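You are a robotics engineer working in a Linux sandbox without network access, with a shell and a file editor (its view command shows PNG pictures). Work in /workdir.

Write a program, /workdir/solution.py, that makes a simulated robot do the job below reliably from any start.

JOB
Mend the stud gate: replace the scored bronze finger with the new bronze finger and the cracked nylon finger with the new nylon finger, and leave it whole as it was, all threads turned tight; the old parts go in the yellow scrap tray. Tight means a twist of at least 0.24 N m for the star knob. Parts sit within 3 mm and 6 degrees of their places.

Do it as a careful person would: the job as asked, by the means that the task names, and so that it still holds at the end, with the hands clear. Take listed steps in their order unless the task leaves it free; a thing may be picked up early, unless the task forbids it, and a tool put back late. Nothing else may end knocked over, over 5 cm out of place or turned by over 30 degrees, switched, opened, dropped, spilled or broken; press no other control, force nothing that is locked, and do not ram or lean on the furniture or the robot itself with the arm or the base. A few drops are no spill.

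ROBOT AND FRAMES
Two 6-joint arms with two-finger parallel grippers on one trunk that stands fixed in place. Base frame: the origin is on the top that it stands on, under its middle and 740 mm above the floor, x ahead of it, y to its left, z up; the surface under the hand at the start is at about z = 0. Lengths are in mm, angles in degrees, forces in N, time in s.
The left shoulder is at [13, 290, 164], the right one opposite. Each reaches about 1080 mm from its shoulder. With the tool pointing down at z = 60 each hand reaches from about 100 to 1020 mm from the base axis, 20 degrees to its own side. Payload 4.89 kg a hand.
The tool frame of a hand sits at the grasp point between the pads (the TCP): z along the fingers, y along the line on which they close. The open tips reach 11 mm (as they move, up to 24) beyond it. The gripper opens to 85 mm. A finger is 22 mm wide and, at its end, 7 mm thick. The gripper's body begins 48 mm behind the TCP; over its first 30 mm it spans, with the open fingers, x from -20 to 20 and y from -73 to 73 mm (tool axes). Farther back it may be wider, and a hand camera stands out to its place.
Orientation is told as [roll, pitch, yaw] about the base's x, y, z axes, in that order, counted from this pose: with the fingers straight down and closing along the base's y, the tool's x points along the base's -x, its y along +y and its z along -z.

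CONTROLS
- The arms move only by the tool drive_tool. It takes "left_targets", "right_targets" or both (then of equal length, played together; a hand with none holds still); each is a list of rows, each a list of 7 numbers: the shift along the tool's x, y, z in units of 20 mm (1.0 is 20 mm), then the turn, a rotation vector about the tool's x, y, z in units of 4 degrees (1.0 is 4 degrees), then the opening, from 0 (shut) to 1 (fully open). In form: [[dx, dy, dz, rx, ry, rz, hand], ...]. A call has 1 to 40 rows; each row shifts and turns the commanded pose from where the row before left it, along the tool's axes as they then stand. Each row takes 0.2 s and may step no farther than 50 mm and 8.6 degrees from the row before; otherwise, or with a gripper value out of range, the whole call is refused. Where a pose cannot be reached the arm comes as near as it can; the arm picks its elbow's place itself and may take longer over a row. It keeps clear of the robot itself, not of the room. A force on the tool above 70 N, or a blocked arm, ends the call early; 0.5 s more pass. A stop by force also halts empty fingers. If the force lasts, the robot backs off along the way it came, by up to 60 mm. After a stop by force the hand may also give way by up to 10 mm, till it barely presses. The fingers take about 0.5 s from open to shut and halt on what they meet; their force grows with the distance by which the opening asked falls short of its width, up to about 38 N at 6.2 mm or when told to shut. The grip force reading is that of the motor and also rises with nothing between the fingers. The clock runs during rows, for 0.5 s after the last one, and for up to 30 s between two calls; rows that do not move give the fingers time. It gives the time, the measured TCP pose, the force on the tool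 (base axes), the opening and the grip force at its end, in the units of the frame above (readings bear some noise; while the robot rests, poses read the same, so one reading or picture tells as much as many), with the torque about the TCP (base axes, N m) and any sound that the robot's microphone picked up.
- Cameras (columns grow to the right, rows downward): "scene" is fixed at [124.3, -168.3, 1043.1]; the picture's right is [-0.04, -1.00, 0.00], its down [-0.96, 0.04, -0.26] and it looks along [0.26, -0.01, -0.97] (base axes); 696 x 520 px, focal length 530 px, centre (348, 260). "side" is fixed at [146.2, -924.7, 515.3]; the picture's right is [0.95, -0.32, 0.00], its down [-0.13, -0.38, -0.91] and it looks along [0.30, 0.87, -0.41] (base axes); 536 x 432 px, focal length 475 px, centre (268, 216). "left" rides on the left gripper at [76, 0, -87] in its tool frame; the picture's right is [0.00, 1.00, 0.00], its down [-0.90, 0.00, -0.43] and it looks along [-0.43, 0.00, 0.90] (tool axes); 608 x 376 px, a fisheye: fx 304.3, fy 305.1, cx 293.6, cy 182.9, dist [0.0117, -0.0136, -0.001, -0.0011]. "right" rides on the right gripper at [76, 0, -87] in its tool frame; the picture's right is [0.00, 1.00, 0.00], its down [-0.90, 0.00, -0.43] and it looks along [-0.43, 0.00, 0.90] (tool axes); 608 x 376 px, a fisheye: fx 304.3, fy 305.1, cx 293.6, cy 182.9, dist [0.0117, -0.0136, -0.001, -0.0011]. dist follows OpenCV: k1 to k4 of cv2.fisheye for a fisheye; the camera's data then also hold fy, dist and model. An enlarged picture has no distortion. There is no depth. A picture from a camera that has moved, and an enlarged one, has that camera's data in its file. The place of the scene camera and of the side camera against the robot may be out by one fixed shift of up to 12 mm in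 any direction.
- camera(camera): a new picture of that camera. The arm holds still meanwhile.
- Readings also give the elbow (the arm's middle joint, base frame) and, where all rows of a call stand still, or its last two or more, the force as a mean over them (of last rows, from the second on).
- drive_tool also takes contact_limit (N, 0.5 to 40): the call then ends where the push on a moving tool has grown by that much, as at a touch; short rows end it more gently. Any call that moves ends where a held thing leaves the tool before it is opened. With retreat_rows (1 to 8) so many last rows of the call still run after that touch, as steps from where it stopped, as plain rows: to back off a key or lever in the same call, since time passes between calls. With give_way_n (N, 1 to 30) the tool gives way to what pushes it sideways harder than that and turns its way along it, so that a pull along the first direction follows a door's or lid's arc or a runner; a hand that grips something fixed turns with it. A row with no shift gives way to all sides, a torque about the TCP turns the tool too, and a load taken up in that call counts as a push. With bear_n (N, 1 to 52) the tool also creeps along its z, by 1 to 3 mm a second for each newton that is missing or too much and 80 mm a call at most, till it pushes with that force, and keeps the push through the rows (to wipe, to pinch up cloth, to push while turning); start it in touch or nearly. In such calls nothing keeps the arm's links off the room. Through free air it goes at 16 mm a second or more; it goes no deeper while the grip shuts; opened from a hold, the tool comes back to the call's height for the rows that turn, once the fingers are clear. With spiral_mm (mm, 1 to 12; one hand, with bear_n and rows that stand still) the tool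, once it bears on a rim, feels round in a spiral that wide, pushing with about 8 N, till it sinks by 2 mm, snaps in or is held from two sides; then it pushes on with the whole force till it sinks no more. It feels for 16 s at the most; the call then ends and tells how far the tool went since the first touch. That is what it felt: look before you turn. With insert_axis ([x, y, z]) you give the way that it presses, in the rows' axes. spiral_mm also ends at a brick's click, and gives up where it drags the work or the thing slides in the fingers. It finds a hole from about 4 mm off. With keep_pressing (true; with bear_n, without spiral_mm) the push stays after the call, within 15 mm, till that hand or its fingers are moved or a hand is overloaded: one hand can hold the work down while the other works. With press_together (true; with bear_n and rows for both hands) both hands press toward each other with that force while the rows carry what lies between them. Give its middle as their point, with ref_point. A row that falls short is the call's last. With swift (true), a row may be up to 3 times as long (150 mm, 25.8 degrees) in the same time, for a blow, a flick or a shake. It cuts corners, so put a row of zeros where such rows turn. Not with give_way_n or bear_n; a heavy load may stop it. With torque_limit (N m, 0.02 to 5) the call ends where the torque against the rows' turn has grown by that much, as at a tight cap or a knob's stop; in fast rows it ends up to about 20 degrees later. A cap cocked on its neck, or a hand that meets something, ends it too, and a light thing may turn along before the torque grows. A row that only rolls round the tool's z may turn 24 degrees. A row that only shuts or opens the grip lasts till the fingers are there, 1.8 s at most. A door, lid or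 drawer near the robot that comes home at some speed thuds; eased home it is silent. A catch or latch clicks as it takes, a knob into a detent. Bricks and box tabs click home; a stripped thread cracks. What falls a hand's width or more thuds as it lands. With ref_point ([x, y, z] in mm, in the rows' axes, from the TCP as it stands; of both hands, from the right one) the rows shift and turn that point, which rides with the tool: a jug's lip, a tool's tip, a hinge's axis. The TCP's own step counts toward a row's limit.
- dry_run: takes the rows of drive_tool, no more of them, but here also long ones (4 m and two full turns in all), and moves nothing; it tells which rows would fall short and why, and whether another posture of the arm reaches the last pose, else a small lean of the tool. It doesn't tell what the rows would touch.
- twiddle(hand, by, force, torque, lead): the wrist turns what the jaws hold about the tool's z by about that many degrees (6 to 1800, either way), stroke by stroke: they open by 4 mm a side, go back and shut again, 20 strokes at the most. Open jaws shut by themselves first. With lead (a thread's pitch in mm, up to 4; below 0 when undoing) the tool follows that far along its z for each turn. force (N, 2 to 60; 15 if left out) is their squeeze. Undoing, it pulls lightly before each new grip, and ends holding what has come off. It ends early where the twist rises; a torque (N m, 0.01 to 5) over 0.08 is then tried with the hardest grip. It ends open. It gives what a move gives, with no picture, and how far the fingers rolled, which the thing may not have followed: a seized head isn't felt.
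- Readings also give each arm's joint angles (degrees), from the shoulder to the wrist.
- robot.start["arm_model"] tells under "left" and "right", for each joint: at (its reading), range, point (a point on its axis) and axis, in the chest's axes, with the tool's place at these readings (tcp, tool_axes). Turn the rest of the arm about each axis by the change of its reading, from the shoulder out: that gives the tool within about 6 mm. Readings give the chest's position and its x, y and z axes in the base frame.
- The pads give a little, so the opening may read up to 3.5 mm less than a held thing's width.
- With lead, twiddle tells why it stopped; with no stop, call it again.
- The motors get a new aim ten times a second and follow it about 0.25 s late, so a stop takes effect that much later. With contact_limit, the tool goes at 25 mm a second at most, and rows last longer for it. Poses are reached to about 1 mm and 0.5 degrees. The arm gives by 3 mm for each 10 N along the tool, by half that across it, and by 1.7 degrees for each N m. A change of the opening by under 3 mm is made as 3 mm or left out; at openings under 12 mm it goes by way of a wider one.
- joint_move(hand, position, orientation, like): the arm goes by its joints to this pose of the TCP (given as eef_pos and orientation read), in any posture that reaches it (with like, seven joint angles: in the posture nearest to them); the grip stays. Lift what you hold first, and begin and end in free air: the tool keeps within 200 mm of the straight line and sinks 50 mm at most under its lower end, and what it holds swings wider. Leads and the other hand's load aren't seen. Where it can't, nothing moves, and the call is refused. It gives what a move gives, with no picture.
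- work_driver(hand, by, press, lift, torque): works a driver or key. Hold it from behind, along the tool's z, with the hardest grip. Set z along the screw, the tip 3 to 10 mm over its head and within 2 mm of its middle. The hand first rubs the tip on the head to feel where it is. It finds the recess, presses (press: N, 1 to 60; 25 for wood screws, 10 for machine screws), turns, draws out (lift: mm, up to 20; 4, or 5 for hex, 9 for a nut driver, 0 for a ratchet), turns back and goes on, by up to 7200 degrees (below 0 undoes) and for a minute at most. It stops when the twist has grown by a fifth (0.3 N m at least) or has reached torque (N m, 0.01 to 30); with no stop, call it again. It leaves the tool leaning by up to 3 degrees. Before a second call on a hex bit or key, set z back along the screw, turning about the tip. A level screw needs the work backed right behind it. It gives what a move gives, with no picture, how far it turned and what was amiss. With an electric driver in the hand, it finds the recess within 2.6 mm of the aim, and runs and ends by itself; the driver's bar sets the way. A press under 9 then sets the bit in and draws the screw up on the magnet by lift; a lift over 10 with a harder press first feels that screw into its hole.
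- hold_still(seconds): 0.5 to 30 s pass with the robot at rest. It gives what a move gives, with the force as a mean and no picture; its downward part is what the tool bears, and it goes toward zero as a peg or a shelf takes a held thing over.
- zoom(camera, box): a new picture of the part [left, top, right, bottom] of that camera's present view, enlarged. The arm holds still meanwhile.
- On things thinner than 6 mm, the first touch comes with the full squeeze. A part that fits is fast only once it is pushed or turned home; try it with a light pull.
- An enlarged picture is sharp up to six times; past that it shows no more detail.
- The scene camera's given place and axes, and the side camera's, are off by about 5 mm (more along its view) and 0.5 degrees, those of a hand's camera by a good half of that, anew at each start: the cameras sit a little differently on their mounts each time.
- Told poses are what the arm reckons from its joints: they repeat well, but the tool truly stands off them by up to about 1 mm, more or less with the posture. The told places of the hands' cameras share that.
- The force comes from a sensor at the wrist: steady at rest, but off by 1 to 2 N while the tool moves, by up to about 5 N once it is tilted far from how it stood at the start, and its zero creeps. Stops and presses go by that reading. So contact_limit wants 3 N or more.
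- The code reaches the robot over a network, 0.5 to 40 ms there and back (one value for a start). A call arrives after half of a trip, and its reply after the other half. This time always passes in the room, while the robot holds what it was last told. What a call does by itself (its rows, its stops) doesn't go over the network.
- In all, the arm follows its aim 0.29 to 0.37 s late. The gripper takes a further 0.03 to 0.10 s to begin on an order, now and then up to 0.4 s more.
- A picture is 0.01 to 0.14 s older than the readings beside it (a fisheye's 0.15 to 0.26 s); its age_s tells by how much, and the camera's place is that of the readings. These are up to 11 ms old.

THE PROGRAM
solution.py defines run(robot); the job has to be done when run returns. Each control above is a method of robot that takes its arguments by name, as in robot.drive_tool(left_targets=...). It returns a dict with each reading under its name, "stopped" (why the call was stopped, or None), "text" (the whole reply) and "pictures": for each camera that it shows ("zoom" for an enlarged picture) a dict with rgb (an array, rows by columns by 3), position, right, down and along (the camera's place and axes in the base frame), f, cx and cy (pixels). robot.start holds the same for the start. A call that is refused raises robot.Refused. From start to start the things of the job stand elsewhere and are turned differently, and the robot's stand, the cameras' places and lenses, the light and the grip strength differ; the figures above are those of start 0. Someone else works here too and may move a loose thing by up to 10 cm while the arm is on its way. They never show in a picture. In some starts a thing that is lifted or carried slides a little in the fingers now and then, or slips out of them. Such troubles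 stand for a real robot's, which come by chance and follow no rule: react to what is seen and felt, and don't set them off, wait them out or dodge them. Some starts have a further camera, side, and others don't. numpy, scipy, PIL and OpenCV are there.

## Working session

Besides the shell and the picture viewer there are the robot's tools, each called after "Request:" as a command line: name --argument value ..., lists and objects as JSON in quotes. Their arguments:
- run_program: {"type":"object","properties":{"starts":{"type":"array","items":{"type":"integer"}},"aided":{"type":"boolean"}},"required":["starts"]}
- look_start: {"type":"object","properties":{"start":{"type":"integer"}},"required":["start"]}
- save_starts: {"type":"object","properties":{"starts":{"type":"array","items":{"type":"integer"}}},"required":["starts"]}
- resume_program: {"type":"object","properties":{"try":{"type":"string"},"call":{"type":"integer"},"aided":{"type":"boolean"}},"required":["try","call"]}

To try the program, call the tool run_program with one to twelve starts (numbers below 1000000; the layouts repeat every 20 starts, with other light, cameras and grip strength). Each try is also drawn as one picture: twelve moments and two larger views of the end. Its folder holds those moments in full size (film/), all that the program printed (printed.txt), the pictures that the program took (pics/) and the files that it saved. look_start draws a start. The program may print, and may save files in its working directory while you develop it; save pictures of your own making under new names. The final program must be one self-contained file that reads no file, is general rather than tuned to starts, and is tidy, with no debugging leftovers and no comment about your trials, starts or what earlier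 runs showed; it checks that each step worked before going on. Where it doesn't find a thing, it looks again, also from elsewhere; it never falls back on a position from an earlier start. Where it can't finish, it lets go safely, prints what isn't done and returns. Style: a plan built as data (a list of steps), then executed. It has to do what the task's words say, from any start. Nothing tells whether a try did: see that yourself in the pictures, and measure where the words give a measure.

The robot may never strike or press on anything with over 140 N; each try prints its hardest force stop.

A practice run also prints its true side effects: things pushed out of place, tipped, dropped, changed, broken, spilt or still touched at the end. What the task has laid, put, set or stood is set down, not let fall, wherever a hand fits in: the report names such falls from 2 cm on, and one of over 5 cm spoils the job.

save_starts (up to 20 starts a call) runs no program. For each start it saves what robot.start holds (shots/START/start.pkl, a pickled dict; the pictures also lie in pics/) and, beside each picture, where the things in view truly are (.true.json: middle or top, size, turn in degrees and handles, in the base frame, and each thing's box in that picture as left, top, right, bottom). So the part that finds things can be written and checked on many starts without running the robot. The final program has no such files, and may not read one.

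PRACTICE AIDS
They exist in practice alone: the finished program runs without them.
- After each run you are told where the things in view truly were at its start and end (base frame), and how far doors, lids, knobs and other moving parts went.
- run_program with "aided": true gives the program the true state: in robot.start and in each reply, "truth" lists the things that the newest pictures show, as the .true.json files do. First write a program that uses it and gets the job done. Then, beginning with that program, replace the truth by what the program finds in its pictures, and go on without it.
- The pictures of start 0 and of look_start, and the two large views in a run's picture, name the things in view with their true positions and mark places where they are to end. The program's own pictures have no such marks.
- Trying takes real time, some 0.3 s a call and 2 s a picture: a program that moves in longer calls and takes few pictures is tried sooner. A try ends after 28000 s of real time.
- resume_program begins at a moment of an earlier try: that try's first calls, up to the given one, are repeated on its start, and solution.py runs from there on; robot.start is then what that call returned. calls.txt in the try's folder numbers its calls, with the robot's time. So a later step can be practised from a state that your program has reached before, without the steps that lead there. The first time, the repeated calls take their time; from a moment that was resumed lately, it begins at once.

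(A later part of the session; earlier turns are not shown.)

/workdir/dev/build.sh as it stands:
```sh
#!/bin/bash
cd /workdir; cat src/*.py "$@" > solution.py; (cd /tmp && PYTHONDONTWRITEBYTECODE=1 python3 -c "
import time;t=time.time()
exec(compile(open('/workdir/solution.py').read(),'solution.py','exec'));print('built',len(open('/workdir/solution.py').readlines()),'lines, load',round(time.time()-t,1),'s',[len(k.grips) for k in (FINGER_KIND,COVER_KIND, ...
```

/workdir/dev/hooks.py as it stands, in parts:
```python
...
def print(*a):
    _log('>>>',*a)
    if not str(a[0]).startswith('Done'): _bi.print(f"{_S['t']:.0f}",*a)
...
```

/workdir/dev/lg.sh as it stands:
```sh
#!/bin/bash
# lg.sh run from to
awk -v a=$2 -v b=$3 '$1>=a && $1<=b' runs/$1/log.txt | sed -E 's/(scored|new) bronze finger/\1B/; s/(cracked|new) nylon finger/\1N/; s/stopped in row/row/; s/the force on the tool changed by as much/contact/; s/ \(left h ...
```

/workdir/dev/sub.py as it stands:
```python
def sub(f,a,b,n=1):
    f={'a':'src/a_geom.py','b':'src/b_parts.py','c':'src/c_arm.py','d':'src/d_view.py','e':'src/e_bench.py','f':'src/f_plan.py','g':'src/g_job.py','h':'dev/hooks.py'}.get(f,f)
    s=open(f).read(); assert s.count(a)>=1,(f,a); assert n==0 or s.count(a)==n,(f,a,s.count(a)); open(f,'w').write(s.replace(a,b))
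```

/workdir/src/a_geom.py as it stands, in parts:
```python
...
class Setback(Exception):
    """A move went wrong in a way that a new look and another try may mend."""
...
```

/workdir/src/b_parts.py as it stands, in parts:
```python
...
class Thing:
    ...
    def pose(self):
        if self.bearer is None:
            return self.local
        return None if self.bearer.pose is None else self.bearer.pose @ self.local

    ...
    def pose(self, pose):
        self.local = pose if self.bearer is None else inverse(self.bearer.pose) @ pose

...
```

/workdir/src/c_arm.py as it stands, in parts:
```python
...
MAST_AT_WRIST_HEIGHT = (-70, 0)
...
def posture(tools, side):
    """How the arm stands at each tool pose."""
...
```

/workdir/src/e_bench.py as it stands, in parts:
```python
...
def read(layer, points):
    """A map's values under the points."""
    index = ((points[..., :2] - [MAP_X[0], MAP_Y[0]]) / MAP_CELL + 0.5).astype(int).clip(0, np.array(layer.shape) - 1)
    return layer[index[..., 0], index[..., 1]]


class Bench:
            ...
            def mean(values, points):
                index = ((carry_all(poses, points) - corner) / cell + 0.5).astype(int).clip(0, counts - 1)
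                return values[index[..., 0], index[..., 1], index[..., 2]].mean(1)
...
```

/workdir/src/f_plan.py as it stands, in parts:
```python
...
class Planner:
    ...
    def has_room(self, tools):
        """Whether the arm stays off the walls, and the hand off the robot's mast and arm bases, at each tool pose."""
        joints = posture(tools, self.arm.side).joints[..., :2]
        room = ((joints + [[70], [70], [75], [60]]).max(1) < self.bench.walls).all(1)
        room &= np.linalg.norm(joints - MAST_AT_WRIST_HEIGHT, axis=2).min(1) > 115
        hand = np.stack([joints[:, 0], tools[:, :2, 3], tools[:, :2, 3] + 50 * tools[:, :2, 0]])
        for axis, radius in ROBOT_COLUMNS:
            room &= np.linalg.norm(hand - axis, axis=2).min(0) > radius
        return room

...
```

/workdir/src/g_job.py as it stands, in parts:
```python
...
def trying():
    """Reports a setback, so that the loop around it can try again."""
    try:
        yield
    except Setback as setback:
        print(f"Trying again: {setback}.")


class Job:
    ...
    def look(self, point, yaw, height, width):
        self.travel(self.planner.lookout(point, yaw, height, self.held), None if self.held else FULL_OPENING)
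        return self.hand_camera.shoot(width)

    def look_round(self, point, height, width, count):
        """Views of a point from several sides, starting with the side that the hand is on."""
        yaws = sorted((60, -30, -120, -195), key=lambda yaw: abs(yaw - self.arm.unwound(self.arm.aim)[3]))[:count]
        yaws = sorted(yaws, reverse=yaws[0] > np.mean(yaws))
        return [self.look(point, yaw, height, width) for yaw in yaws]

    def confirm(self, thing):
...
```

Request:
run_program --starts '[53,57,52,50,41,45]' --aided true

```text
start 53: the program ran to its end; ended at 540 s after 264 calls; force stops 0; side effects: none; picture: runs/033_start53/film.png
truly, at the start (base frame, mm): new bronze finger middle [367.0, 255.0, 10.0], turned -140.0 degrees; new nylon finger middle [176.0, 14.0, 10.0], turned -113.0 degrees; gate cover middle [330.0, -80.0, 48.0], turned -90.0 degrees; star knob middle [330.0, -80.0, 72.0], turned -90.0 degrees; scored bronze finger middle [320.0, -54.0, 40.0], turned -90.0 degrees; cracked nylon finger middle [320.0, -106.0, 40.0], turned -90.0 degrees; gate scrap top [345.0, -285.0, 4.0], turned -90.0 degrees; stud gate leaflet middle [612.0, 57.0, 133.0], turned -109.0 degrees; yellow scrap tray middle [345.0, -285.0, 15.0], turned -90.0 degrees; orange valve middle [385.0, -485.0, 24.0], turned -89.0 degrees; red valve middle [385.0, -543.0, 24.0], turned -87.0 degrees; tape measure middle [470.0, 343.0, 33.0], turned -85.0 degrees; white valve middle [263.0, -485.0, 24.0], turned -95.0 degrees; yellow valve middle [385.0, -601.0, 24.0], turned -85.0 degrees
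truly, at the end (base frame, mm): new bronze finger middle [367.0, 255.0, 10.0], turned -140.0 degrees; new nylon finger middle [176.0, 14.0, 10.0], turned -113.0 degrees; gate cover middle [330.0, -80.0, 48.0], turned -90.0 degrees; star knob middle [330.0, -80.0, 72.0], turned -90.0 degrees; scored bronze finger middle [320.0, -54.0, 40.0], turned -90.0 degrees; cracked nylon finger middle [320.0, -106.0, 40.0], turned -90.0 degrees; gate scrap top [345.0, -285.0, 4.0], turned -90.0 degrees; tape measure middle [470.0, 343.0, 33.0], turned -85.0 degrees; stud gate leaflet middle [612.0, 57.0, 133.0], turned -109.0 degrees
455 setback [788.1 294.6 0.0] the hand did not get to its place
456 setback [531.5 374.9 0.0] the hand met something as it rose
464 setback [279.1 -340.1 0.0] the hand did not get to its place
499 setback [96.7 -424.6 0.0] there is no place to look from

start 57: the program ran to its end; ended at 514 s after 274 calls; force stops 0; side effects: none; picture: runs/033_start57/film.png
truly, at the start (base frame, mm): new bronze finger middle [392.0, -86.0, 10.0], turned 88.0 degrees; new nylon finger middle [279.0, -47.0, 10.0], turned -85.0 degrees; gate cover middle [330.0, -180.0, 48.0], turned -90.0 degrees; star knob middle [330.0, -180.0, 72.0], turned -90.0 degrees; scored bronze finger middle [321.0, -154.0, 40.0], turned -90.0 degrees; cracked nylon finger middle [321.0, -206.0, 40.0], turned -90.0 degrees; gate scrap top [345.0, -385.0, 4.0], turned -90.0 degrees; stud gate leaflet middle [614.0, -72.0, 133.0], turned -106.0 degrees; orange valve middle [385.0, -585.0, 24.0], turned -89.0 degrees; red valve middle [385.0, -643.0, 24.0], turned -87.0 degrees; yellow valve middle [385.0, -701.0, 24.0], turned -85.0 degrees; white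 valve middle [263.0, -585.0, 24.0], turned -95.0 degrees; green valve middle [263.0, -643.0, 24.0], turned -93.0 degrees; yellow scrap tray middle [345.0, -385.0, 15.0], turned -90.0 degrees; blue valve middle [263.0, -701.0, 24.0], turned -91.0 degrees; torch middle [130.0, 83.0, 22.0], turned -100.0 degrees
truly, at the end (base frame, mm): new bronze finger middle [392.0, -86.0, 10.0], turned 88.0 degrees; new nylon finger middle [279.0, -47.0, 10.0], turned -85.0 degrees; gate cover middle [330.0, -180.0, 48.0], turned -90.0 degrees; star knob middle [330.0, -180.0, 72.0], turned -90.0 degrees; scored bronze finger middle [321.0, -154.0, 40.0], turned -90.0 degrees; cracked nylon finger middle [321.0, -206.0, 40.0], turned -90.0 degrees; gate scrap top [345.0, -385.0, 4.0], turned -90.0 degrees; tape measure middle [470.0, 243.0, 33.0], turned -85.0 degrees
268 setback [200.0 340.0 0.0] there is no place to look from
329 setback [794.3 -259.7 0.0] there is no place to look from
424 setback [726.7 -398.3 0.0] there is no place to look from

start 52: the program ran to its end; ended at 555 s after 278 calls; force stops 0; side effects: none; picture: runs/033_start52/film.png
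truly, at the start (base frame, mm): new bronze finger middle [362.0, 2.0, 10.0], turned -161.0 degrees; new nylon finger middle [154.0, -111.0, 10.0], turned -24.0 degrees; gate cover middle [280.0, -130.0, 48.0], turned -90.0 degrees; star knob middle [280.0, -130.0, 72.0], turned -90.0 degrees; scored bronze finger middle [271.0, -104.0, 40.0], turned -90.0 degrees; cracked nylon finger middle [271.0, -156.0, 40.0], turned -90.0 degrees; gate scrap top [295.0, -335.0, 4.0], turned -90.0 degrees; stud gate leaflet middle [546.0, -201.0, 133.0], turned -87.0 degrees; red valve middle [335.0, -593.0, 24.0], turned -87.0 degrees; orange valve middle [335.0, -535.0, 24.0], turned -89.0 degrees; yellow valve middle [335.0, -651.0, 24.0], turned -85.0 degrees; valve island leaflet middle [534.0, -880.0, 133.0], turned -90.0 degrees; green valve middle [213.0, -593.0, 24.0], turned -93.0 degrees; white valve middle [213.0, -535.0, 24.0], turned -95.0 degrees; blue valve middle [213.0, -651.0, 24.0], turned -91.0 degrees; tape measure middle [420.0, 293.0, 33.0], turned -85.0 degrees
truly, at the end (base frame, mm): new bronze finger middle [362.0, 2.0, 10.0], turned -161.0 degrees; new nylon finger middle [154.0, -111.0, 10.0], turned -24.0 degrees; gate cover middle [280.0, -130.0, 48.0], turned -90.0 degrees; star knob middle [280.0, -130.0, 72.0], turned -90.0 degrees; scored bronze finger middle [271.0, -104.0, 40.0], turned -90.0 degrees; cracked nylon finger middle [271.0, -156.0, 40.0], turned -90.0 degrees; gate scrap top [295.0, -335.0, 4.0], turned -90.0 degrees; tape measure middle [420.0, 293.0, 33.0], turned -85.0 degrees
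400 setback [786.6 404.5 0.0] there is no place to look from
507 setback [130.9 386.8 0.0] there is no place to look from
530 setback [155.0 -492.2 0.0] there is no place to look from

start 50: the program ran to its end; ended at 558 s after 277 calls; force stops 0; side effects: none; picture: runs/033_start50/film.png
truly, at the start (base frame, mm): new bronze finger middle [229.0, 49.0, 10.0], turned 87.0 degrees; new nylon finger middle [290.0, 115.0, 10.0], turned -88.0 degrees; gate cover middle [330.0, -80.0, 48.0], turned -90.0 degrees; star knob middle [330.0, -80.0, 72.0], turned -90.0 degrees; scored bronze finger middle [320.0, -54.0, 40.0], turned -90.0 degrees; cracked nylon finger middle [320.0, -106.0, 40.0], turned -90.0 degrees; gate scrap top [345.0, -285.0, 4.0], turned -90.0 degrees; stud gate leaflet middle [612.0, -102.0, 133.0], turned -78.0 degrees; orange valve middle [385.0, -485.0, 24.0], turned -89.0 degrees; red valve middle [385.0, -543.0, 24.0], turned -87.0 degrees; yellow valve middle [385.0, -601.0, 24.0], turned -85.0 degrees; yellow scrap tray middle [345.0, -285.0, 15.0], turned -90.0 degrees; white valve middle [263.0, -485.0, 24.0], turned -95.0 degrees; tape measure middle [470.0, 343.0, 33.0], turned -85.0 degrees; green valve middle [263.0, -543.0, 24.0], turned -93.0 degrees
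truly, at the end (base frame, mm): new bronze finger middle [229.0, 49.0, 10.0], turned 87.0 degrees; new nylon finger middle [290.0, 115.0, 10.0], turned -88.0 degrees; gate cover middle [330.0, -80.0, 48.0], turned -90.0 degrees; star knob middle [330.0, -80.0, 72.0], turned -90.0 degrees; scored bronze finger middle [320.0, -54.0, 40.0], turned -90.0 degrees; cracked nylon finger middle [320.0, -106.0, 40.0], turned -90.0 degrees; gate scrap top [345.0, -285.0, 4.0], turned -90.0 degrees; tape measure middle [470.0, 343.0, 33.0], turned -85.0 degrees

start 41: the program ran to its end; ended at 591 s after 300 calls; force stops 0; side effects: none; picture: runs/033_start41/film.png
truly, at the start (base frame, mm): new bronze finger middle [281.0, 23.0, 10.0], turned 177.0 degrees; new nylon finger middle [229.0, -86.0, 10.0], turned 96.0 degrees; gate cover middle [330.0, -180.0, 48.0], turned -90.0 degrees; star knob middle [330.0, -180.0, 72.0], turned -90.0 degrees; scored bronze finger middle [321.0, -154.0, 40.0], turned -90.0 degrees; cracked nylon finger middle [321.0, -206.0, 40.0], turned -90.0 degrees; gate scrap top [345.0, -385.0, 4.0], turned -90.0 degrees; orange valve middle [385.0, -585.0, 24.0], turned -89.0 degrees; red valve middle [385.0, -643.0, 24.0], turned -87.0 degrees; stud gate leaflet middle [588.0, -296.0, 133.0], turned -82.0 degrees; yellow scrap tray middle [345.0, -385.0, 15.0], turned -90.0 degrees; yellow valve middle [385.0, -701.0, 24.0], turned -85.0 degrees; white valve middle [263.0, -585.0, 24.0], turned -95.0 degrees; green valve middle [263.0, -643.0, 24.0], turned -93.0 degrees; blue valve middle [263.0, -701.0, 24.0], turned -91.0 degrees; torch middle [130.0, 83.0, 22.0], turned -100.0 degrees
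truly, at the end (base frame, mm): new bronze finger middle [281.0, 23.0, 10.0], turned 177.0 degrees; new nylon finger middle [229.0, -86.0, 10.0], turned 96.0 degrees; gate cover middle [330.0, -180.0, 48.0], turned -90.0 degrees; star knob middle [330.0, -180.0, 72.0], turned -90.0 degrees; scored bronze finger middle [321.0, -154.0, 40.0], turned -90.0 degrees; cracked nylon finger middle [321.0, -206.0, 40.0], turned -90.0 degrees; gate scrap top [345.0, -385.0, 4.0], turned -90.0 degrees; tape measure middle [470.0, 243.0, 33.0], turned -85.0 degrees
314 setback [200.0 340.0 0.0] there is no place to look from
451 setback [695.2 -399.0 0.0] there is no place to look from
451 setback [695.2 -399.0 0.0] there is no place to look from
466 setback [720.8 -473.8 0.0] there is no place to look from

start 45: the program ran to its end; ended at 551 s after 270 calls; force stops 0; side effects: none; picture: runs/033_start45/film.png
truly, at the start (base frame, mm): new bronze finger middle [351.0, 26.0, 10.0], turned 90.0 degrees; new nylon finger middle [400.0, 177.0, 10.0], turned 123.0 degrees; gate cover middle [330.0, -80.0, 48.0], turned -90.0 degrees; star knob middle [330.0, -80.0, 72.0], turned -90.0 degrees; scored bronze finger middle [320.0, -54.0, 40.0], turned -90.0 degrees; cracked nylon finger middle [320.0, -106.0, 40.0], turned -90.0 degrees; gate scrap top [345.0, -285.0, 4.0], turned -90.0 degrees; stud gate leaflet middle [580.0, 31.0, 133.0], turned -87.0 degrees; tape measure middle [470.0, 343.0, 33.0], turned -85.0 degrees; yellow scrap tray middle [345.0, -285.0, 15.0], turned -90.0 degrees; orange valve middle [385.0, -485.0, 24.0], turned -89.0 degrees; red valve middle [385.0, -543.0, 24.0], turned -87.0 degrees; white valve middle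 [263.0, -485.0, 24.0], turned -95.0 degrees; yellow valve middle [385.0, -601.0, 24.0], turned -85.0 degrees; green valve middle [263.0, -543.0, 24.0], turned -93.0 degrees
truly, at the end (base frame, mm): new bronze finger middle [351.0, 26.0, 10.0], turned 90.0 degrees; new nylon finger middle [400.0, 177.0, 10.0], turned 123.0 degrees; gate cover middle [330.0, -80.0, 48.0], turned -90.0 degrees; star knob middle [330.0, -80.0, 72.0], turned -90.0 degrees; scored bronze finger middle [320.0, -54.0, 40.0], turned -90.0 degrees; cracked nylon finger middle [320.0, -106.0, 40.0], turned -90.0 degrees; gate scrap top [345.0, -285.0, 4.0], turned -90.0 degrees; tape measure middle [470.0, 343.0, 33.0], turned -85.0 degrees; stud gate leaflet middle [580.0, 31.0, 133.0], turned -87.0 degrees
496 setback [120.1 -174.2 0.0] the hand did not get to its place
544 setback [163.8 -231.0 0.0] the hand did not get to its place
```

```bash
cd /workdir; dev/lg.sh 033_start53 440 475 | cut -c1-330; dev/lg.sh 033_start45 485 551 | cut -c1-330; python - <<'E'
import re,glob
for f in sorted(glob.glob('runs/033*/moves.txt')):
    J=[eval(m) for m in re.findall(r'J (\[[^\]]*\])',open(f).read())]
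    print(f,min(j[3] for j in J),max(j[3] for j in J),max(abs(j[6]) for j in J))
E
grep -c "REACH\|ASTRAY" runs/033*/log.txt
```

```text
 450.1 #223 place [788.1 294.6 0] 160
 454.6 #225 ASTRAY [-14.7 4.1 -1.8] [15.4 8.1] F [-49.3 17.8 -22.8]
 454.6 #225 >>> setback [788.1 294.6 0] the hand did not get to its place
 454.6 #225 place [531.5 374.9 0] 160
 455.9 #226 {'contact_limit': 20} -> row 1: contact [712.6, 244.9, 301.4] op 85.2 F [0.5, -0.9, 0.4] T [0.17, 0.09, 0]
 455.9 #226 >>> setback [531.5 374.9 0] the hand met something as it rose
 455.9 #226 place [279.1 -340.1 0] 160
 463.8 #227 ASTRAY [-7.4 5.6 0.1] [9.3 0.9] F [0.5 -0.4 -0.2]
 463.8 #227 >>> setback [279.1 -340.1 0] the hand did not get to its place
 463.8 #227 place [279.1 -340.1 0] 90
 472.8 #233 place [170.6 -206.8 0] 160
 487.6 #245 place [120.1 -174.2 0] 160
 495.9 #248 REACH ['left hand out of reach, approached as far as the arm can: row 9 (row 9: the arm would meet the other arm; short by 0 mm and 7 degrees)'] [156.1, -157.
 495.9 #248 ASTRAY [-0.1 -0.8 -0.2] [0.8 29.8] F [0.8 0.7 0.3]
 495.9 #248 >>> setback [120.1 -174.2 0] the hand did not get to its place
 495.9 #248 place [266.9 -112.6 0] 160
 505.8 #254 place [266.9 -112.6 0] 90
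 515.1 #260 place [386.3 378 0] 160
 535.5 #266 place [163.8 -231 0] 160
 544.2 #269 REACH ['left hand out of reach, approached as far as the arm can: row 5 (row 5: the arm would meet the other arm; short by 0 mm and 3 degrees)'] [193.7, -204.
 544.2 #269 ASTRAY [-0.8 0.5 -0.9] [1.3 25.9] F [1.2 0.9 0.4]
 544.2 #269 >>> setback [163.8 -231 0] the hand did not get to its place
 550.7 #270 cpu 40.811180924
runs/033_start41/moves.txt 22.5 146.0 163.9
runs/033_start45/moves.txt 22.1 142.1 162.7
runs/033_start50/moves.txt 22.3 150.1 164.2
runs/033_start52/moves.txt 26.8 149.9 159.5
runs/033_start53/moves.txt 24.6 148.0 164.1
runs/033_start57/moves.txt 19.2 141.4 162.8
runs/033_start41/log.txt:0
runs/033_start45/log.txt:4
runs/033_start50/log.txt:0
runs/033_start52/log.txt:0
runs/033_start53/log.txt:2
runs/033_start57/log.txt:0
```

```bash
cd /workdir && awk '/^ *4(4[5-9]|5[0-9]|6[0-5])\./{print p; print} {p=$0}' runs/033_start53/moves.txt | cut -c1-400; echo; awk '/^ *(49[0-7]|54[0-5])\./{print p; print} {p=$0}' runs/033_start45/moves.txt | cut -c1-400
```

```text
      move via [612.7 321.7 259.1]52 [612.6 321.8 235.0]22 [612.5 321.8 215.0]-8 [612.5 321.8 200.0]-30 [612.5 321.8 200.0]-30 {'rest': 1}
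 446.5 #220 14 [613.5, 321.3, 200.3] [0.0, 0.1, -29.9] J [-3.7, 10.8, 0.0, 99.9, 110.7, 90.0, -33.5] E [140.0, 417.9, 580.9] 
      move via [612.7 321.7 205.1]-37 [612.6 321.7 225.1]-67 [612.5 321.8 257.0]-97 [612.5 321.8 260.0]-120 [612.5 321.8 260.0]-120 {'rest': 1}
 450.1 #222 14 [613.5, 321.4, 261.0] [0.2, -0.1, -120.2] J [-3.8, 8.4, 0.0, 93.7, 102.1, 89.9, -123.9] E [122.0, 417.1, 585.0] 
      move via [612.8 321.7 288.3]-120 {'contact_limit': 20}
 452.1 #224 1 [613.3, 321.3, 288.6] [0.2, 0.0, -120.1] J [-3.8, 7.7, 0.0, 90.3, 98.2, 89.9, -123.9] E [117.0, 417.0, 584.9] 
      move via [629.1 310.4 294.0]-126 [694.4 265.5 296.7]-152 [727.0 243.0 300.0]-165 {'rest': 1}
 454.6 #225 9 [712.3, 247.1, 298.2] [5.5, 2.1, -159.4] J [1.8, 20.7, 0.0, 73.6, 98.3, 85.8, -157.5] E [209.8, 407.9, 562.0] 
      move via [712.3 247.1 302.2]-160 {'contact_limit': 20}
 455.9 #226 1 [712.6, 244.9, 301.4] [6.0, 2.2, -159.0] J [1.8, 20.5, 0.0, 73.6, 98.5, 85.3, -157.1] E [208.1, 408.1, 562.1] stopped in row 1 (left hand): the force on the tool changed by as much as was asked; the commanded pose now lies on the row's line, as far along as the tool got
      move via [699.9 227.7 301.2]-160 [648.9 158.9 302.6]-164 [597.9 90.1 298.0]-169 [546.9 21.2 288.3]-173 [495.9 -47.6 230.7]-177 [444.9 -116.4 214.1]-181 [393.9 -185.2 197.4]-186 [342.9 -254.0 180.8]-190 [291.9 -322.9 164.2]-194 [279.1 -340.1 160.0]-195 {'rest': 1}
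 463.8 #227 36 [271.7, -334.5, 160.1] [-0.4, -0.5, 164.3] J [64.5, 42.9, 0.0, 57.7, 100.0, 89.9, -131.3] E [178.1, 156.1, 474.8] 

      move via [281.7 276.6 160.1]-34 [257.8 194.0 160.1]-50 [233.9 111.4 160.1]-67 [210.0 28.8 160.0]-83 [186.1 -53.7 160.0]-100 [162.1 -136.3 160.0]-116 [156.2 -157.0 160.0]-120 {'rest': 1}
 493.3 #246 24 [156.1, -157.8, 159.9] [0.0, 0.2, -119.8] J [67.4, 16.1, 0.0, 99.7, 115.6, 90.2, -52.4] E [99.3, 308.9, 572.0] 
      move via [156.1 -157.2 160.0]-112 [156.2 -157.1 160.0]-82 [156.2 -157.0 160.0]-52 [156.2 -157.0 160.0]-30 [156.2 -157.0 160.0]-30 {'rest': 1}
 495.9 #248 14 [156.1, -157.8, 159.8] [0.1, 0.2, -59.8] J [67.3, 16.1, 0.0, 99.7, 115.6, 90.0, 7.6] E [99.3, 308.9, 572.0] 
      move via [379.2 357.1 159.6]-33 [351.8 273.8 159.7]-46 [324.5 190.5 159.7]-59 [297.1 107.1 159.8]-72 [269.7 23.8 159.8]-85 [242.4 -59.5 159.9]-97 [215.0 -142.8 160.0]-110 [194.5 -205.3 160.0]-120 [194.5 -205.3 160.0]-120 {'rest': 1}
 542.4 #267 30 [193.1, -204.8, 159.0] [0.4, -0.1, -120.3] J [65.9, 22.7, 0.0, 90.8, 113.7, 90.2, -54.3] E [120.0, 268.1, 556.0] 
      move via [194.1 -205.2 159.7]-113 [194.3 -205.3 159.9]-83 [194.5 -205.3 160.0]-60 [194.5 -205.3 160.0]-60 {'rest': 1}
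 544.2 #269 10 [193.7, -204.8, 159.1] [0.2, -0.2, -85.9] J [65.8, 22.7, 0.0, 90.7, 113.6, 90.1, -20.1] E [121.1, 267.0, 555.9] 
```

```bash
cd /workdir && grep -c "ASTRAY" runs/028*/log.txt runs/030*/log.txt runs/032*/log.txt | grep -v ":0"; python - <<'E'
exec(open('dev/sub.py').read())
sub('f','''        """Whether the arm stays off the walls, and the hand off the robot's mast and arm bases, at each tool pose."""
        joints = posture(tools, self.arm.side).joints[..., :2]
        room = ((joints + [[70], [70], [75], [60]]).max(1) < self.bench.walls).all(1)
        room &= np.linalg.norm(joints - MAST_AT_WRIST_HEIGHT, axis=2).min(1) > 115
        hand = np.stack([joints[:, 0], tools[:, :2, 3], tools[:, :2, 3] + 50 * tools[:, :2, 0]])
''','''        """Whether arm and hand stay off the walls, the robot's mast and the arms' bases at each tool pose."""
        joints = posture(tools, self.arm.side).joints[..., :2]
        hand = np.stack([joints[:, 0], tools[:, :2, 3], tools[:, :2, 3] + 50 * tools[:, :2, 0]])
        room = (np.maximum((joints + [[70], [70], [75], [60]]).max(1), hand.max(0) + 100) < self.bench.walls).all(1)
        room &= np.linalg.norm(joints - MAST_AT_WRIST_HEIGHT, axis=2).min(1) > 115
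''')
sub('g','''        """Views of a point from several sides, starting with the side that the hand is on."""
''','''        """Views of a point from several sides, as far as they can be had, starting with the side that the hand is on."""
''')
sub('g','''        yaws = sorted(yaws, reverse=yaws[0] > np.mean(yaws))
        return [self.look(point, yaw, height, width) for yaw in yaws]
''','''        views = []
        for yaw in sorted(yaws, reverse=yaws[0] > np.mean(yaws)):
            with trying():
                views.append(self.look(point, yaw, height, width))
        if not views:
            raise Setback("the hand's camera got no view")
        return views
''')
E
dev/build.sh dev/hooks.py dev/stress.py; cat dev/chain.py | head -40
```

```text
runs/030_start53/log.txt:15
0 built 1567 lines, load 2.0 s [2336, 882, 2056] 170
exec(open('/workdir/dev/base.py').read())
# usage: chain.py kind rest n [dump]
which,rests,n=sys.argv[1],[int(x) for x in sys.argv[2].split(',')],int(sys.argv[3])
job,_,_,d=loadsearch(sys.argv[4] if len(sys.argv)>4 else 'runs/022_start12/look276.pkl'); B,P=job.bench,job.planner
job.knob.ride(None); job.knob.pose=flat(*(job.gate.pose[:2,3]+[60,190]),13)
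th={'knob':job.knob,'cover':job.cover,'finger':job.new[0]}[which]
if which!='knob': job.cover.ride(None); job.cover.pose=flat(*(job.gate.pose[:2,3]+[150,260]),10.25)
if which=='knob': goals=[(job.gate.pose@KNOB_ON_STUD@flat(0,0,0,yaw),abs(yaw)/300) for yaw in range(-180,180,30)]
else:
    seat=COVER_SEAT if which=='cover' else inverse(job.gate.pose)@th.pose
    goals=[(job.gate.pose@seat@twin,3.0*k) for k,twin in enumerate(th.kind.symmetries)]
r=np.random.default_rng(1)
for k in rests:
  out=[]
  for trial in range(n):
    th.ride(None)
    while True:
        th.pose=flat(*(job.gate.pose[:2,3]+r.uniform([-170,-130],[170,220])),0,r.uniform(0,360))@th.kind.rests[k]
        pts=carry(th.pose,th.kind.bulk); g=B.gap(pts,th,60.).min()
        if g>0.5 and B.clutter_gap(pts).min()>0 and B.gap(pts*[1,1,0]+3*Z,th).min()>0: break
    p0=th.pose; t0=time.time(); steps=[]
    try:
        for hop in range(6):
            grip,place=P.route(th,goals); steps.append(f'{angle_between(-Z,(th.pose@grip.pose)[:3,2]):.0f}/{angle_between(-Z,(place@grip.pose)[:3,2]):.0f}')
            th.pose=place
            if any(place is p for p,_ in goals): break
        else: steps.append('LOOP')
    except Setback as e: steps.append('FAIL:'+str(e)[12:22]+str(np.round(inverse(job.gate.pose)@p0)[:2,3])+f'g{g:.0f}')
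    out.append(' '.join(steps)+f' ({time.time()-t0:.0f}s)')
  print(which,k,' | '.join(out),flush=True)
```

Request:
run_program --starts '[61,66,73,77,78,72]' --aided true

```text
start 61: the program ran to its end; ended at 1335 s after 480 calls; force stops 0; side effects: none; picture: runs/034_start61/film.png
truly, at the start (base frame, mm): new bronze finger middle [281.0, 23.0, 10.0], turned 177.0 degrees; new nylon finger middle [229.0, -86.0, 10.0], turned 96.0 degrees; gate cover middle [330.0, -180.0, 48.0], turned -90.0 degrees; star knob middle [330.0, -180.0, 72.0], turned -90.0 degrees; scored bronze finger middle [321.0, -154.0, 40.0], turned -90.0 degrees; cracked nylon finger middle [321.0, -206.0, 40.0], turned -90.0 degrees; gate scrap top [345.0, -385.0, 4.0], turned -90.0 degrees; orange valve middle [385.0, -585.0, 24.0], turned -89.0 degrees; stud gate leaflet middle [588.0, -296.0, 133.0], turned -82.0 degrees; red valve middle [385.0, -643.0, 24.0], turned -87.0 degrees; yellow valve middle [385.0, -701.0, 24.0], turned -85.0 degrees; white valve middle [263.0, -585.0, 24.0], turned -95.0 degrees; green valve middle [263.0, -643.0, 24.0], turned -93.0 degrees; yellow scrap tray middle [345.0, -385.0, 15.0], turned -90.0 degrees; blue valve middle [263.0, -701.0, 24.0], turned -91.0 degrees; valve island leaflet middle [584.0, -930.0, 133.0], turned -90.0 degrees
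truly, at the end (base frame, mm): new bronze finger middle [321.0, -154.0, 40.0], turned -90.0 degrees; new nylon finger middle [321.0, -206.0, 40.0], turned 90.0 degrees; gate cover middle [330.0, -180.0, 48.0], turned -90.0 degrees; star knob middle [330.0, -180.0, 72.0], turned 101.0 degrees; scored bronze finger middle [346.0, -355.0, 14.0], turned -90.0 degrees; cracked nylon finger middle [343.0, -375.0, 14.0], turned -89.0 degrees; gate scrap top [345.0, -385.0, 4.0], turned -90.0 degrees; tape measure middle [470.0, 243.0, 33.0], turned -85.0 degrees
372 Trying again: the gate cover slipped out of the hand.
462 Trying again: the new bronze finger slipped out of the hand.
568 Trying again: the cracked nylon finger slipped out of the hand.
649 Trying again: the new nylon finger slipped out of the hand.
719 Trying again: the new nylon finger slipped out of the hand.
767 Trying again: the new nylon finger slipped out of the hand.
804 Trying again: the hand did not get to its place.
848 Trying again: the new nylon finger slipped out of the hand.
883 Trying again: the new nylon finger slipped out of the hand.
961 Trying again: the gate cover slipped out of the hand.
1038 Trying again: the gate cover has slid too far in the jaws.
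1054 Trying again: the gate cover slipped out of the hand.

start 66: the program ran to its end; ended at 877 s after 300 calls; force stops 0; side effects: none; picture: runs/034_start66/film.png
truly, at the start (base frame, mm): new bronze finger middle [202.0, -20.0, 10.0], turned -129.0 degrees; new nylon finger middle [395.0, 43.0, 10.0], turned -144.0 degrees; gate cover middle [330.0, -80.0, 48.0], turned -90.0 degrees; star knob middle [330.0, -80.0, 72.0], turned -90.0 degrees; scored bronze finger middle [320.0, -54.0, 40.0], turned -90.0 degrees; cracked nylon finger middle [320.0, -106.0, 40.0], turned -90.0 degrees; gate scrap top [345.0, -285.0, 4.0], turned -90.0 degrees; stud gate leaflet middle [621.0, -65.0, 133.0], turned -86.0 degrees; orange valve middle [385.0, -485.0, 24.0], turned -89.0 degrees; red valve middle [385.0, -543.0, 24.0], turned -87.0 degrees; yellow valve middle [385.0, -601.0, 24.0], turned -85.0 degrees; yellow scrap tray middle [345.0, -285.0, 15.0], turned -90.0 degrees
truly, at the end (base frame, mm): new bronze finger middle [124.0, -124.0, 8.0], turned 0.0 degrees; new nylon finger middle [395.0, 43.0, 10.0], turned -144.0 degrees; gate cover middle [334.0, 206.0, 10.0], turned -90.0 degrees; star knob middle [290.0, 70.0, 13.0], turned 0.0 degrees; scored bronze finger middle [345.0, -255.0, 12.0], turned 44.0 degrees; cracked nylon finger middle [320.0, -106.0, 40.0], turned -90.0 degrees; gate scrap top [345.0, -285.0, 4.0], turned -90.0 degrees; tape measure middle [470.0, 343.0, 33.0], turned -85.0 degrees
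399 Trying again: the scored bronze finger slipped out of the hand.
475 Trying again: the new bronze finger slipped out of the hand.
517 Trying again: the hand did not get to its place.
533 Trying again: the hand did not get to its place.
608 Trying again: the new bronze finger slipped out of the hand.
672 Trying again: the new bronze finger slipped out of the hand.
762 Trying again: the new bronze finger slipped out of the hand.
828 Trying again: the hand did not get to its place.
838 Trying again: the hand did not get to its place.
871 Stopped: the new bronze finger could not be brought to its place. Not done: fit the new bronze finger; put the cracked nylon finger in the scrap tray; fit the new nylon finger; see that the new bronze finger is still in its slot; put the cover back; screw the star knob on tight; see that the tray is in its place; see that the scored bronze finger is still in the tray; see that the cracked nylon finger is still in the tray; take the hand clear

start 73: the program ran to its end; ended at 1149 s after 372 calls; force stops 0; side effects: none; picture: runs/034_start73/film.png
truly, at the start (base frame, mm): new bronze finger middle [367.0, 255.0, 10.0], turned -140.0 degrees; new nylon finger middle [176.0, 14.0, 10.0], turned -113.0 degrees; gate cover middle [330.0, -80.0, 48.0], turned -90.0 degrees; star knob middle [330.0, -80.0, 72.0], turned -90.0 degrees; scored bronze finger middle [320.0, -54.0, 40.0], turned -90.0 degrees; cracked nylon finger middle [320.0, -106.0, 40.0], turned -90.0 degrees; gate scrap top [345.0, -285.0, 4.0], turned -90.0 degrees; stud gate leaflet middle [612.0, 57.0, 133.0], turned -109.0 degrees; tape measure middle [470.0, 343.0, 33.0], turned -85.0 degrees; orange valve middle [385.0, -485.0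, 24.0], turned -89.0 degrees; red valve middle [385.0, -543.0, 24.0], turned -87.0 degrees; yellow valve middle [385.0, -601.0, 24.0], turned -85.0 degrees; yellow scrap tray middle [345.0, -285.0, 15.0], turned -90.0 degrees
truly, at the end (base frame, mm): new bronze finger middle [321.0, -54.0, 40.0], turned -90.0 degrees; new nylon finger middle [378.0, 199.0, 8.0], turned 90.0 degrees; gate cover middle [245.0, 132.0, 10.0], turned -90.0 degrees; star knob middle [361.0, 101.0, 14.0], turned -17.0 degrees; scored bronze finger middle [345.0, -255.0, 14.0], turned -90.0 degrees; cracked nylon finger middle [345.0, -315.0, 14.0], turned -90.0 degrees; gate scrap top [345.0, -285.0, 4.0], turned -90.0 degrees; tape measure middle [470.0, 343.0, 33.0], turned -85.0 degrees; stud gate leaflet middle [612.0, 57.0, 133.0], turned -109.0 degrees
346 Trying again: the star knob slipped out of the hand.
419 Trying again: the star knob slipped out of the hand.
461 Trying again: the star knob did not go into its place.
615 Trying again: the new bronze finger slipped out of the hand.
691 Trying again: the new bronze finger is not where the hand went for it.
776 Trying again: the hand did not get to its place.
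839 Trying again: the cracked nylon finger slipped out of the hand.
922 Trying again: the new nylon finger slipped out of the hand.
986 Trying again: the hand did not get to its place.
1006 Trying again: the hand did not get to its place.
1024 Trying again: the new nylon finger did not go into its place.
1034 Trying again: the hand did not get to its place.
1044 Trying again: the hand did not get to its place.
1055 Trying again: the hand did not get to its place.
1073 Trying again: the hand did not get to its place.
1090 Trying again: the hand did not get to its place.
1105 Trying again: the hand did not get to its place.
1117 Trying again: the hand did not get to its place.
1135 Trying again: the hand did not get to its place.
1135 Stopped: the new nylon finger could not be brought to its place. Not done: fit the new nylon finger; see that the new bronze finger is still in its slot; put the cover back; screw the star knob on tight; see that the tray is in its place; see that the scored bronze finger is still in the tray; see that the cracked nylon finger is still in the tray; take the hand clear

start 77: the program ran to its end; ended at 1427 s after 504 calls; force stops 0; side effects: none; picture: runs/034_start77/film.png
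truly, at the start (base frame, mm): new bronze finger middle [392.0, -86.0, 10.0], turned 88.0 degrees; new nylon finger middle [279.0, -47.0, 10.0], turned -85.0 degrees; gate cover middle [330.0, -180.0, 48.0], turned -90.0 degrees; star knob middle [330.0, -180.0, 72.0], turned -90.0 degrees; scored bronze finger middle [321.0, -154.0, 40.0], turned -90.0 degrees; cracked nylon finger middle [321.0, -206.0, 40.0], turned -90.0 degrees; gate scrap top [345.0, -385.0, 4.0], turned -90.0 degrees; stud gate leaflet middle [614.0, -72.0, 133.0], turned -106.0 degrees; orange valve middle [385.0, -585.0, 24.0], turned -89.0 degrees; red valve middle [385.0, -643.0, 24.0], turned -87.0 degrees; yellow scrap tray middle [345.0, -385.0, 15.0], turned -90.0 degrees; yellow valve middle [385.0, -701.0, 24.0], turned -85.0 degrees; white valve middle [263.0, -585.0, 24.0], turned -95.0 degrees; green valve middle [263.0, -643.0, 24.0], turned -93.0 degrees; blue valve middle [263.0, -701.0, 24.0], turned -91.0 degrees; tape measure middle [470.0, 243.0, 33.0], turned -85.0 degrees
truly, at the end (base frame, mm): new bronze finger middle [320.0, -154.0, 40.0], turned -90.0 degrees; new nylon finger middle [321.0, -206.0, 40.0], turned -90.0 degrees; gate cover middle [330.0, -180.0, 48.0], turned -90.0 degrees; star knob middle [330.0, -180.0, 72.0], turned -37.0 degrees; scored bronze finger middle [322.0, -336.0, 12.0], turned -74.0 degrees; cracked nylon finger middle [345.0, -414.0, 14.0], turned -89.0 degrees; gate scrap top [345.0, -384.0, 4.0], turned -90.0 degrees; tape measure middle [470.0, 243.0, 33.0], turned -85.0 degrees
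345 Trying again: the star knob slipped out of the hand.
428 Trying again: the gate cover slipped out of the hand.
479 Trying again: the gate cover slipped out of the hand.
538 Trying again: the scored bronze finger slipped out of the hand.
642 Trying again: there is no way to take the scored bronze finger.
688 Trying again: the scored bronze finger slipped out of the hand.
840 Trying again: the gate cover slipped out of the hand.
914 Trying again: the star knob slipped out of the hand.
1008 Trying again: the star knob slipped out of the hand.
1130 Trying again: the star knob slipped out of the hand.

start 78: the program ran to its end; ended at 1002 s after 357 calls; force stops 0; side effects: none; picture: runs/034_start78/film.png
truly, at the start (base frame, mm): new bronze finger middle [344.0, 113.0, 10.0], turned -57.0 degrees; new nylon finger middle [177.0, -4.0, 10.0], turned 22.0 degrees; gate cover middle [330.0, -80.0, 48.0], turned -90.0 degrees; star knob middle [330.0, -80.0, 72.0], turned -90.0 degrees; scored bronze finger middle [320.0, -54.0, 40.0], turned -90.0 degrees; cracked nylon finger middle [320.0, -106.0, 40.0], turned -90.0 degrees; gate scrap top [345.0, -285.0, 4.0], turned -90.0 degrees; stud gate leaflet middle [592.0, -126.0, 133.0], turned -104.0 degrees; orange valve middle [385.0, -485.0, 24.0], turned -89.0 degrees; tape measure middle [470.0, 343.0, 33.0], turned -85.0 degrees; red valve middle [385.0, -543.0, 24.0], turned -87.0 degrees; yellow valve middle [385.0, -601.0, 24.0], turned -85.0 degrees
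truly, at the end (base frame, mm): new bronze finger middle [321.0, -54.0, 40.0], turned -90.0 degrees; new nylon finger middle [320.0, -106.0, 40.0], turned -90.0 degrees; gate cover middle [330.0, -80.0, 48.0], turned -90.0 degrees; star knob middle [330.0, -80.0, 72.0], turned 110.0 degrees; scored bronze finger middle [345.0, -255.0, 14.0], turned -90.0 degrees; cracked nylon finger middle [346.0, -315.0, 14.0], turned -90.0 degrees; gate scrap top [345.0, -285.0, 4.0], turned -90.0 degrees; tape measure middle [470.0, 343.0, 33.0], turned -85.0 degrees
425 Trying again: the new bronze finger slipped out of the hand.
466 Trying again: the new bronze finger slipped out of the hand.
572 Trying again: the new nylon finger slipped out of the hand.
706 Trying again: the gate cover slipped out of the hand.

start 72: the program ran to its end; ended at 926 s after 309 calls; force stops 0; side effects: none; picture: runs/034_start72/film.png
truly, at the start (base frame, mm): new bronze finger middle [362.0, 2.0, 10.0], turned -161.0 degrees; new nylon finger middle [154.0, -111.0, 10.0], turned -24.0 degrees; gate cover middle [280.0, -130.0, 48.0], turned -90.0 degrees; star knob middle [280.0, -130.0, 72.0], turned -90.0 degrees; scored bronze finger middle [271.0, -104.0, 40.0], turned -90.0 degrees; cracked nylon finger middle [271.0, -156.0, 40.0], turned -90.0 degrees; gate scrap top [295.0, -335.0, 4.0], turned -90.0 degrees; stud gate leaflet middle [546.0, -201.0, 133.0], turned -87.0 degrees; orange valve middle [335.0, -535.0, 24.0], turned -89.0 degrees; yellow scrap tray middle [295.0, -335.0, 15.0], turned -90.0 degrees; red valve middle [335.0, -593.0, 24.0], turned -87.0 degrees; yellow valve middle [335.0, -651.0, 24.0], turned -85.0 degrees; white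 valve middle [213.0, -535.0, 24.0], turned -95.0 degrees; green valve middle [213.0, -593.0, 24.0], turned -93.0 degrees; blue valve middle [213.0, -651.0, 24.0], turned -91.0 degrees
truly, at the end (base frame, mm): new bronze finger middle [270.0, -104.0, 40.0], turned -90.0 degrees; new nylon finger middle [270.0, -156.0, 40.0], turned -90.0 degrees; gate cover middle [280.0, -130.0, 48.0], turned -90.0 degrees; star knob middle [280.0, -130.0, 72.0], turned 103.0 degrees; scored bronze finger middle [295.0, -306.0, 14.0], turned -90.0 degrees; cracked nylon finger middle [316.0, -354.0, 14.0], turned -86.0 degrees; gate scrap top [295.0, -335.0, 4.0], turned -90.0 degrees; tape measure middle [420.0, 293.0, 33.0], turned -85.0 degrees
329 Trying again: the star knob slipped out of the hand.
399 Trying again: the star knob slipped out of the hand.
569 Trying again: the cracked nylon finger slipped out of the hand.
617 Trying again: the cracked nylon finger slipped out of the hand.
```

```bash
cd /workdir; dev/lg.sh 034_start73 880 1150 | grep -v "hold\|let go" | cut -c1-300 | head -70
```

```text
 880 #297 refine scrap tray x1 q=0.95 col=0.87 [344.4 -286.5 0] yaw 0.1 up [0 0 57.3]
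 892.4 #305 refine crackedN x2 q=0.94 col=0.94 [344.6 -317 14.4] yaw 0.2 up [-0.1 0.6 57.3] TRUE d[-0.4 -2 0.4] yaw 0 tilt 0
 892.4 #305 >>> Done: put the crackedN in the scrap tray
 897.2 #307 refine newN x1 q=1.00 col=0.96 [176 12.9 10] yaw -22.9 up [0 0 57.3] TRUE d[0 -1.1 0] yaw -23 tilt 0
 897.2 #307 route grip [-10 0 23.9] way [0 0 -1] w16 lean 0/0 -> [321.3 -107.6 40] yaw 0 up [0 0 1]
 904.1 #310 refine newN x1 q=0.99 col=0.94 [176.1 12.9 10] yaw -23.1 up [0 0 57.3] TRUE d[0.1 -1.1 0] yaw -23 tilt 0
 905.8 #311 route grip [-10.6 0 24.1] way [0 0 -1] w16 lean 0/0 -> [321.3 -107.6 40] yaw 0 up [0 0 1]
 905.8 #311 put newN stud gate
 912.5 #315 STRESS drop newN at [278.6 -78.4 112.8] up [0.1 -0.3 1]
 921.8 #321 >>> the newN slipped out of the hand.
 925 #323 refine scrap tray x1 q=0.96 col=0.85 [344.7 -286.6 0] yaw 0 up [0 0 57.3]
 936.1 #329 search newN at [292.5 -83.6 0] q=0.84 [189.6 -111.3 8.6] yaw -54.2 up [0.2 57.2 3.3] TRUE d[-0.4 -2.3 0.6] yaw 216 tilt 90
 950.1 #333 refine newN x2 q=0.96 col=0.98 [189.8 -111.2 8] yaw -54.1 up [0 57.3 0] TRUE d[-0.2 -2.2 0] yaw 216 tilt 90
 950.1 #333 route grip [8.1 20.6 0] way [0.5 -0.9 0] w20 lean 30/60 -> [140 -95 52.5] yaw -60 up [-1 0 0]
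 964.4 #336 refine newN x1 q=0.94 col=0.97 [189.7 -111.2 8] yaw -54.2 up [0 57.3 0] TRUE d[-0.3 -2.2 0] yaw 216 tilt 90
 966 #337 route grip [8.2 20.5 0] way [0.5 -0.9 0] w20 lean 30/60 -> [140 -95 52.5] yaw -60 up [-1 0 0]
 966 #337 put newN
 980.2 #339 STRESS drop newN at [140.4 -95.2 91.5] up [-1 0 0]
 986.4 #344 ASTRAY [1.7 -1.2 11.2] [11.4 1.6] F [1.2 -1.4 38.4]
 986.4 #344 >>> the hand did not get to its place.
 986.4 #344 route grip [8.2 20.5 0] way [0.5 -0.9 0] w20 lean 62/60 -> [140 -95 52.5] yaw -30 up [-1 0 0]
 986.4 #344 put newN
 999.3 #346 STRESS drop newN at [140.7 -94.1 87.4] up [-1 0 0]
1002.4 #348 ASTRAY [-2.6 0.2 -11.6] [11.9 1.4] F [2.9 -4.1 -4.9]
1006.2 #351 ASTRAY [-1.4 0.5 11.9] [12 1.6] F [-2.5 -1.9 34.6]
1006.2 #351 >>> the hand did not get to its place.
1006.2 #351 route grip [8.2 20.5 0] way [0.5 -0.9 0] w20 lean 62/60 -> [140 -95 52.5] yaw 0 up [-1 0 0]
1006.2 #351 put newN
1020.9 #355 {'contact_limit': 7} -> row 1: contact [141.5, -74.2, 88.7] op 20.1 F [2.5, -3.7, -4.1] T [-0.22, 0.23, -0.31]
1023.5 #356 >>> the newN did not go into its place.
1023.5 #356 route grip [8.2 20.5 0] way [0.5 -0.9 0] w20 lean 60/60 -> [380 235 52.5] yaw 0 up [-1 0 0]
1023.5 #356 put newN
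1033.8 #357 REACH ["left hand out of reach, approached as far as the arm can: row 4 (row 4: the arm would meet the robot's body; short by 19 mm and 0 degrees)"] [181.3, -
1033.8 #357 ASTRAY [-198.7 -275.2 50.3] [343.1 1.3] F [2.6 -3.5 -4.6]
1033.8 #357 >>> the hand did not get to its place.
1033.8 #357 route grip [8.2 20.5 0] way [0.5 -0.9 0] w20 lean 60/60 -> [380 235 52.5] yaw -30 up [-1 0 0]
1033.8 #357 put newN
1043.9 #358 REACH ["left hand out of reach, approached as far as the arm can: row 1 (row 1: the arm would meet the robot's body; short by 22 mm and 2 degrees)"] [181.3, -
1043.9 #358 ASTRAY [-209 -272.5 27.3] [344.5 30.2] F [2.1 -3.9 -4.6]
1043.9 #358 >>> the hand did not get to its place.
1043.9 #358 route grip [8.2 20.5 0] way [0.5 -0.9 0] w20 lean 60/60 -> [380 235 52.5] yaw 150 up [-1 0 0]
1043.9 #358 put newN
1053.7 #359 REACH ["left hand out of reach, approached as far as the arm can: row 1 (row 1: the arm would meet the robot's body; short by 6 mm and 5 degrees)"] [181.4, -1
1055 #360 ASTRAY [-188.2 -243.7 44.6] [311.1 152.5] F [2.2 -3.2 -4.5]
1055 #360 >>> the hand did not get to its place.
1055 #360 route grip [8.2 20.5 0] way [0.5 -0.9 0] w20 lean 63/60 -> [380 235 52.5] yaw 180 up [-1 0 0]
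1055 #360 put newN
1073.4 #361 ASTRAY [2 -4 8.9] [10 0.6] F [-4.7 -2.8 27.3]
1073.4 #361 >>> the hand did not get to its place.
1073.4 #361 route grip [8.2 20.5 0] way [0.5 -0.9 0] w20 lean 60/30 -> [380 235 8] yaw 120 up [0 1 0]
1073.4 #361 put newN
1090.3 #362 ASTRAY [-1.8 4.1 -8.2] [9.3 0.6] F [-1.6 1.3 -0.1]
1090.3 #362 >>> the hand did not get to its place.
1090.3 #362 route grip [8.2 20.5 0] way [0.5 -0.9 0] w20 lean 29/60 -> [380 235 52.5] yaw 0 up [-1 0 0]
1090.3 #362 put newN
1105.2 #364 ASTRAY [0.3 2.8 6.6] [7.2 0.6] F [-3.4 -0.5 25]
1105.2 #364 >>> the hand did not get to its place.
1105.2 #364 route grip [8.2 20.5 0] way [0.5 -0.9 0] w20 lean 61/60 -> [380 235 52.5] yaw -30 up [-1 0 0]
1105.2 #364 put newN
1116.8 #365 ASTRAY [-0.5 -3 -6.6] [7.3 0.8] F [2.9 -4.1 -5.3]
1116.8 #365 >>> the hand did not get to its place.
1116.8 #365 route grip [8.2 20.5 0] way [0.5 -0.9 0] w20 lean 60/60 -> [380 235 52.5] yaw 150 up [-1 0 0]
1116.8 #365 put newN
1135.2 #367 ASTRAY [1.4 -2.6 6.7] [7.3 1] F [-4.6 1.3 21]
1135.2 #367 >>> the hand did not get to its place.
1135.2 #367 >>> Stopped: the newN could not be brought to its place. Not done: fit the new nylon finger; see that the newB is still in its slot; put the cover back; screw
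1135.2 #367 route grip [8.2 20.5 0] way [0.5 -0.9 0] w20 lean 61/30 -> [380 235 8] yaw -90 up [0 1 0]
1135.2 #367 put newN
1140.6 #368 ASTRAY [-1.4 2.6 -7] [7.6 0.7] F [2.2 -2.3 -1.5]
1142 #369 {'contact_limit': 7} -> row 1: contact [378.7, 229, 46.4] op 20.1 F [1.8, -2.1, -2.4] T [0.14, 0.28, -0.11]
```

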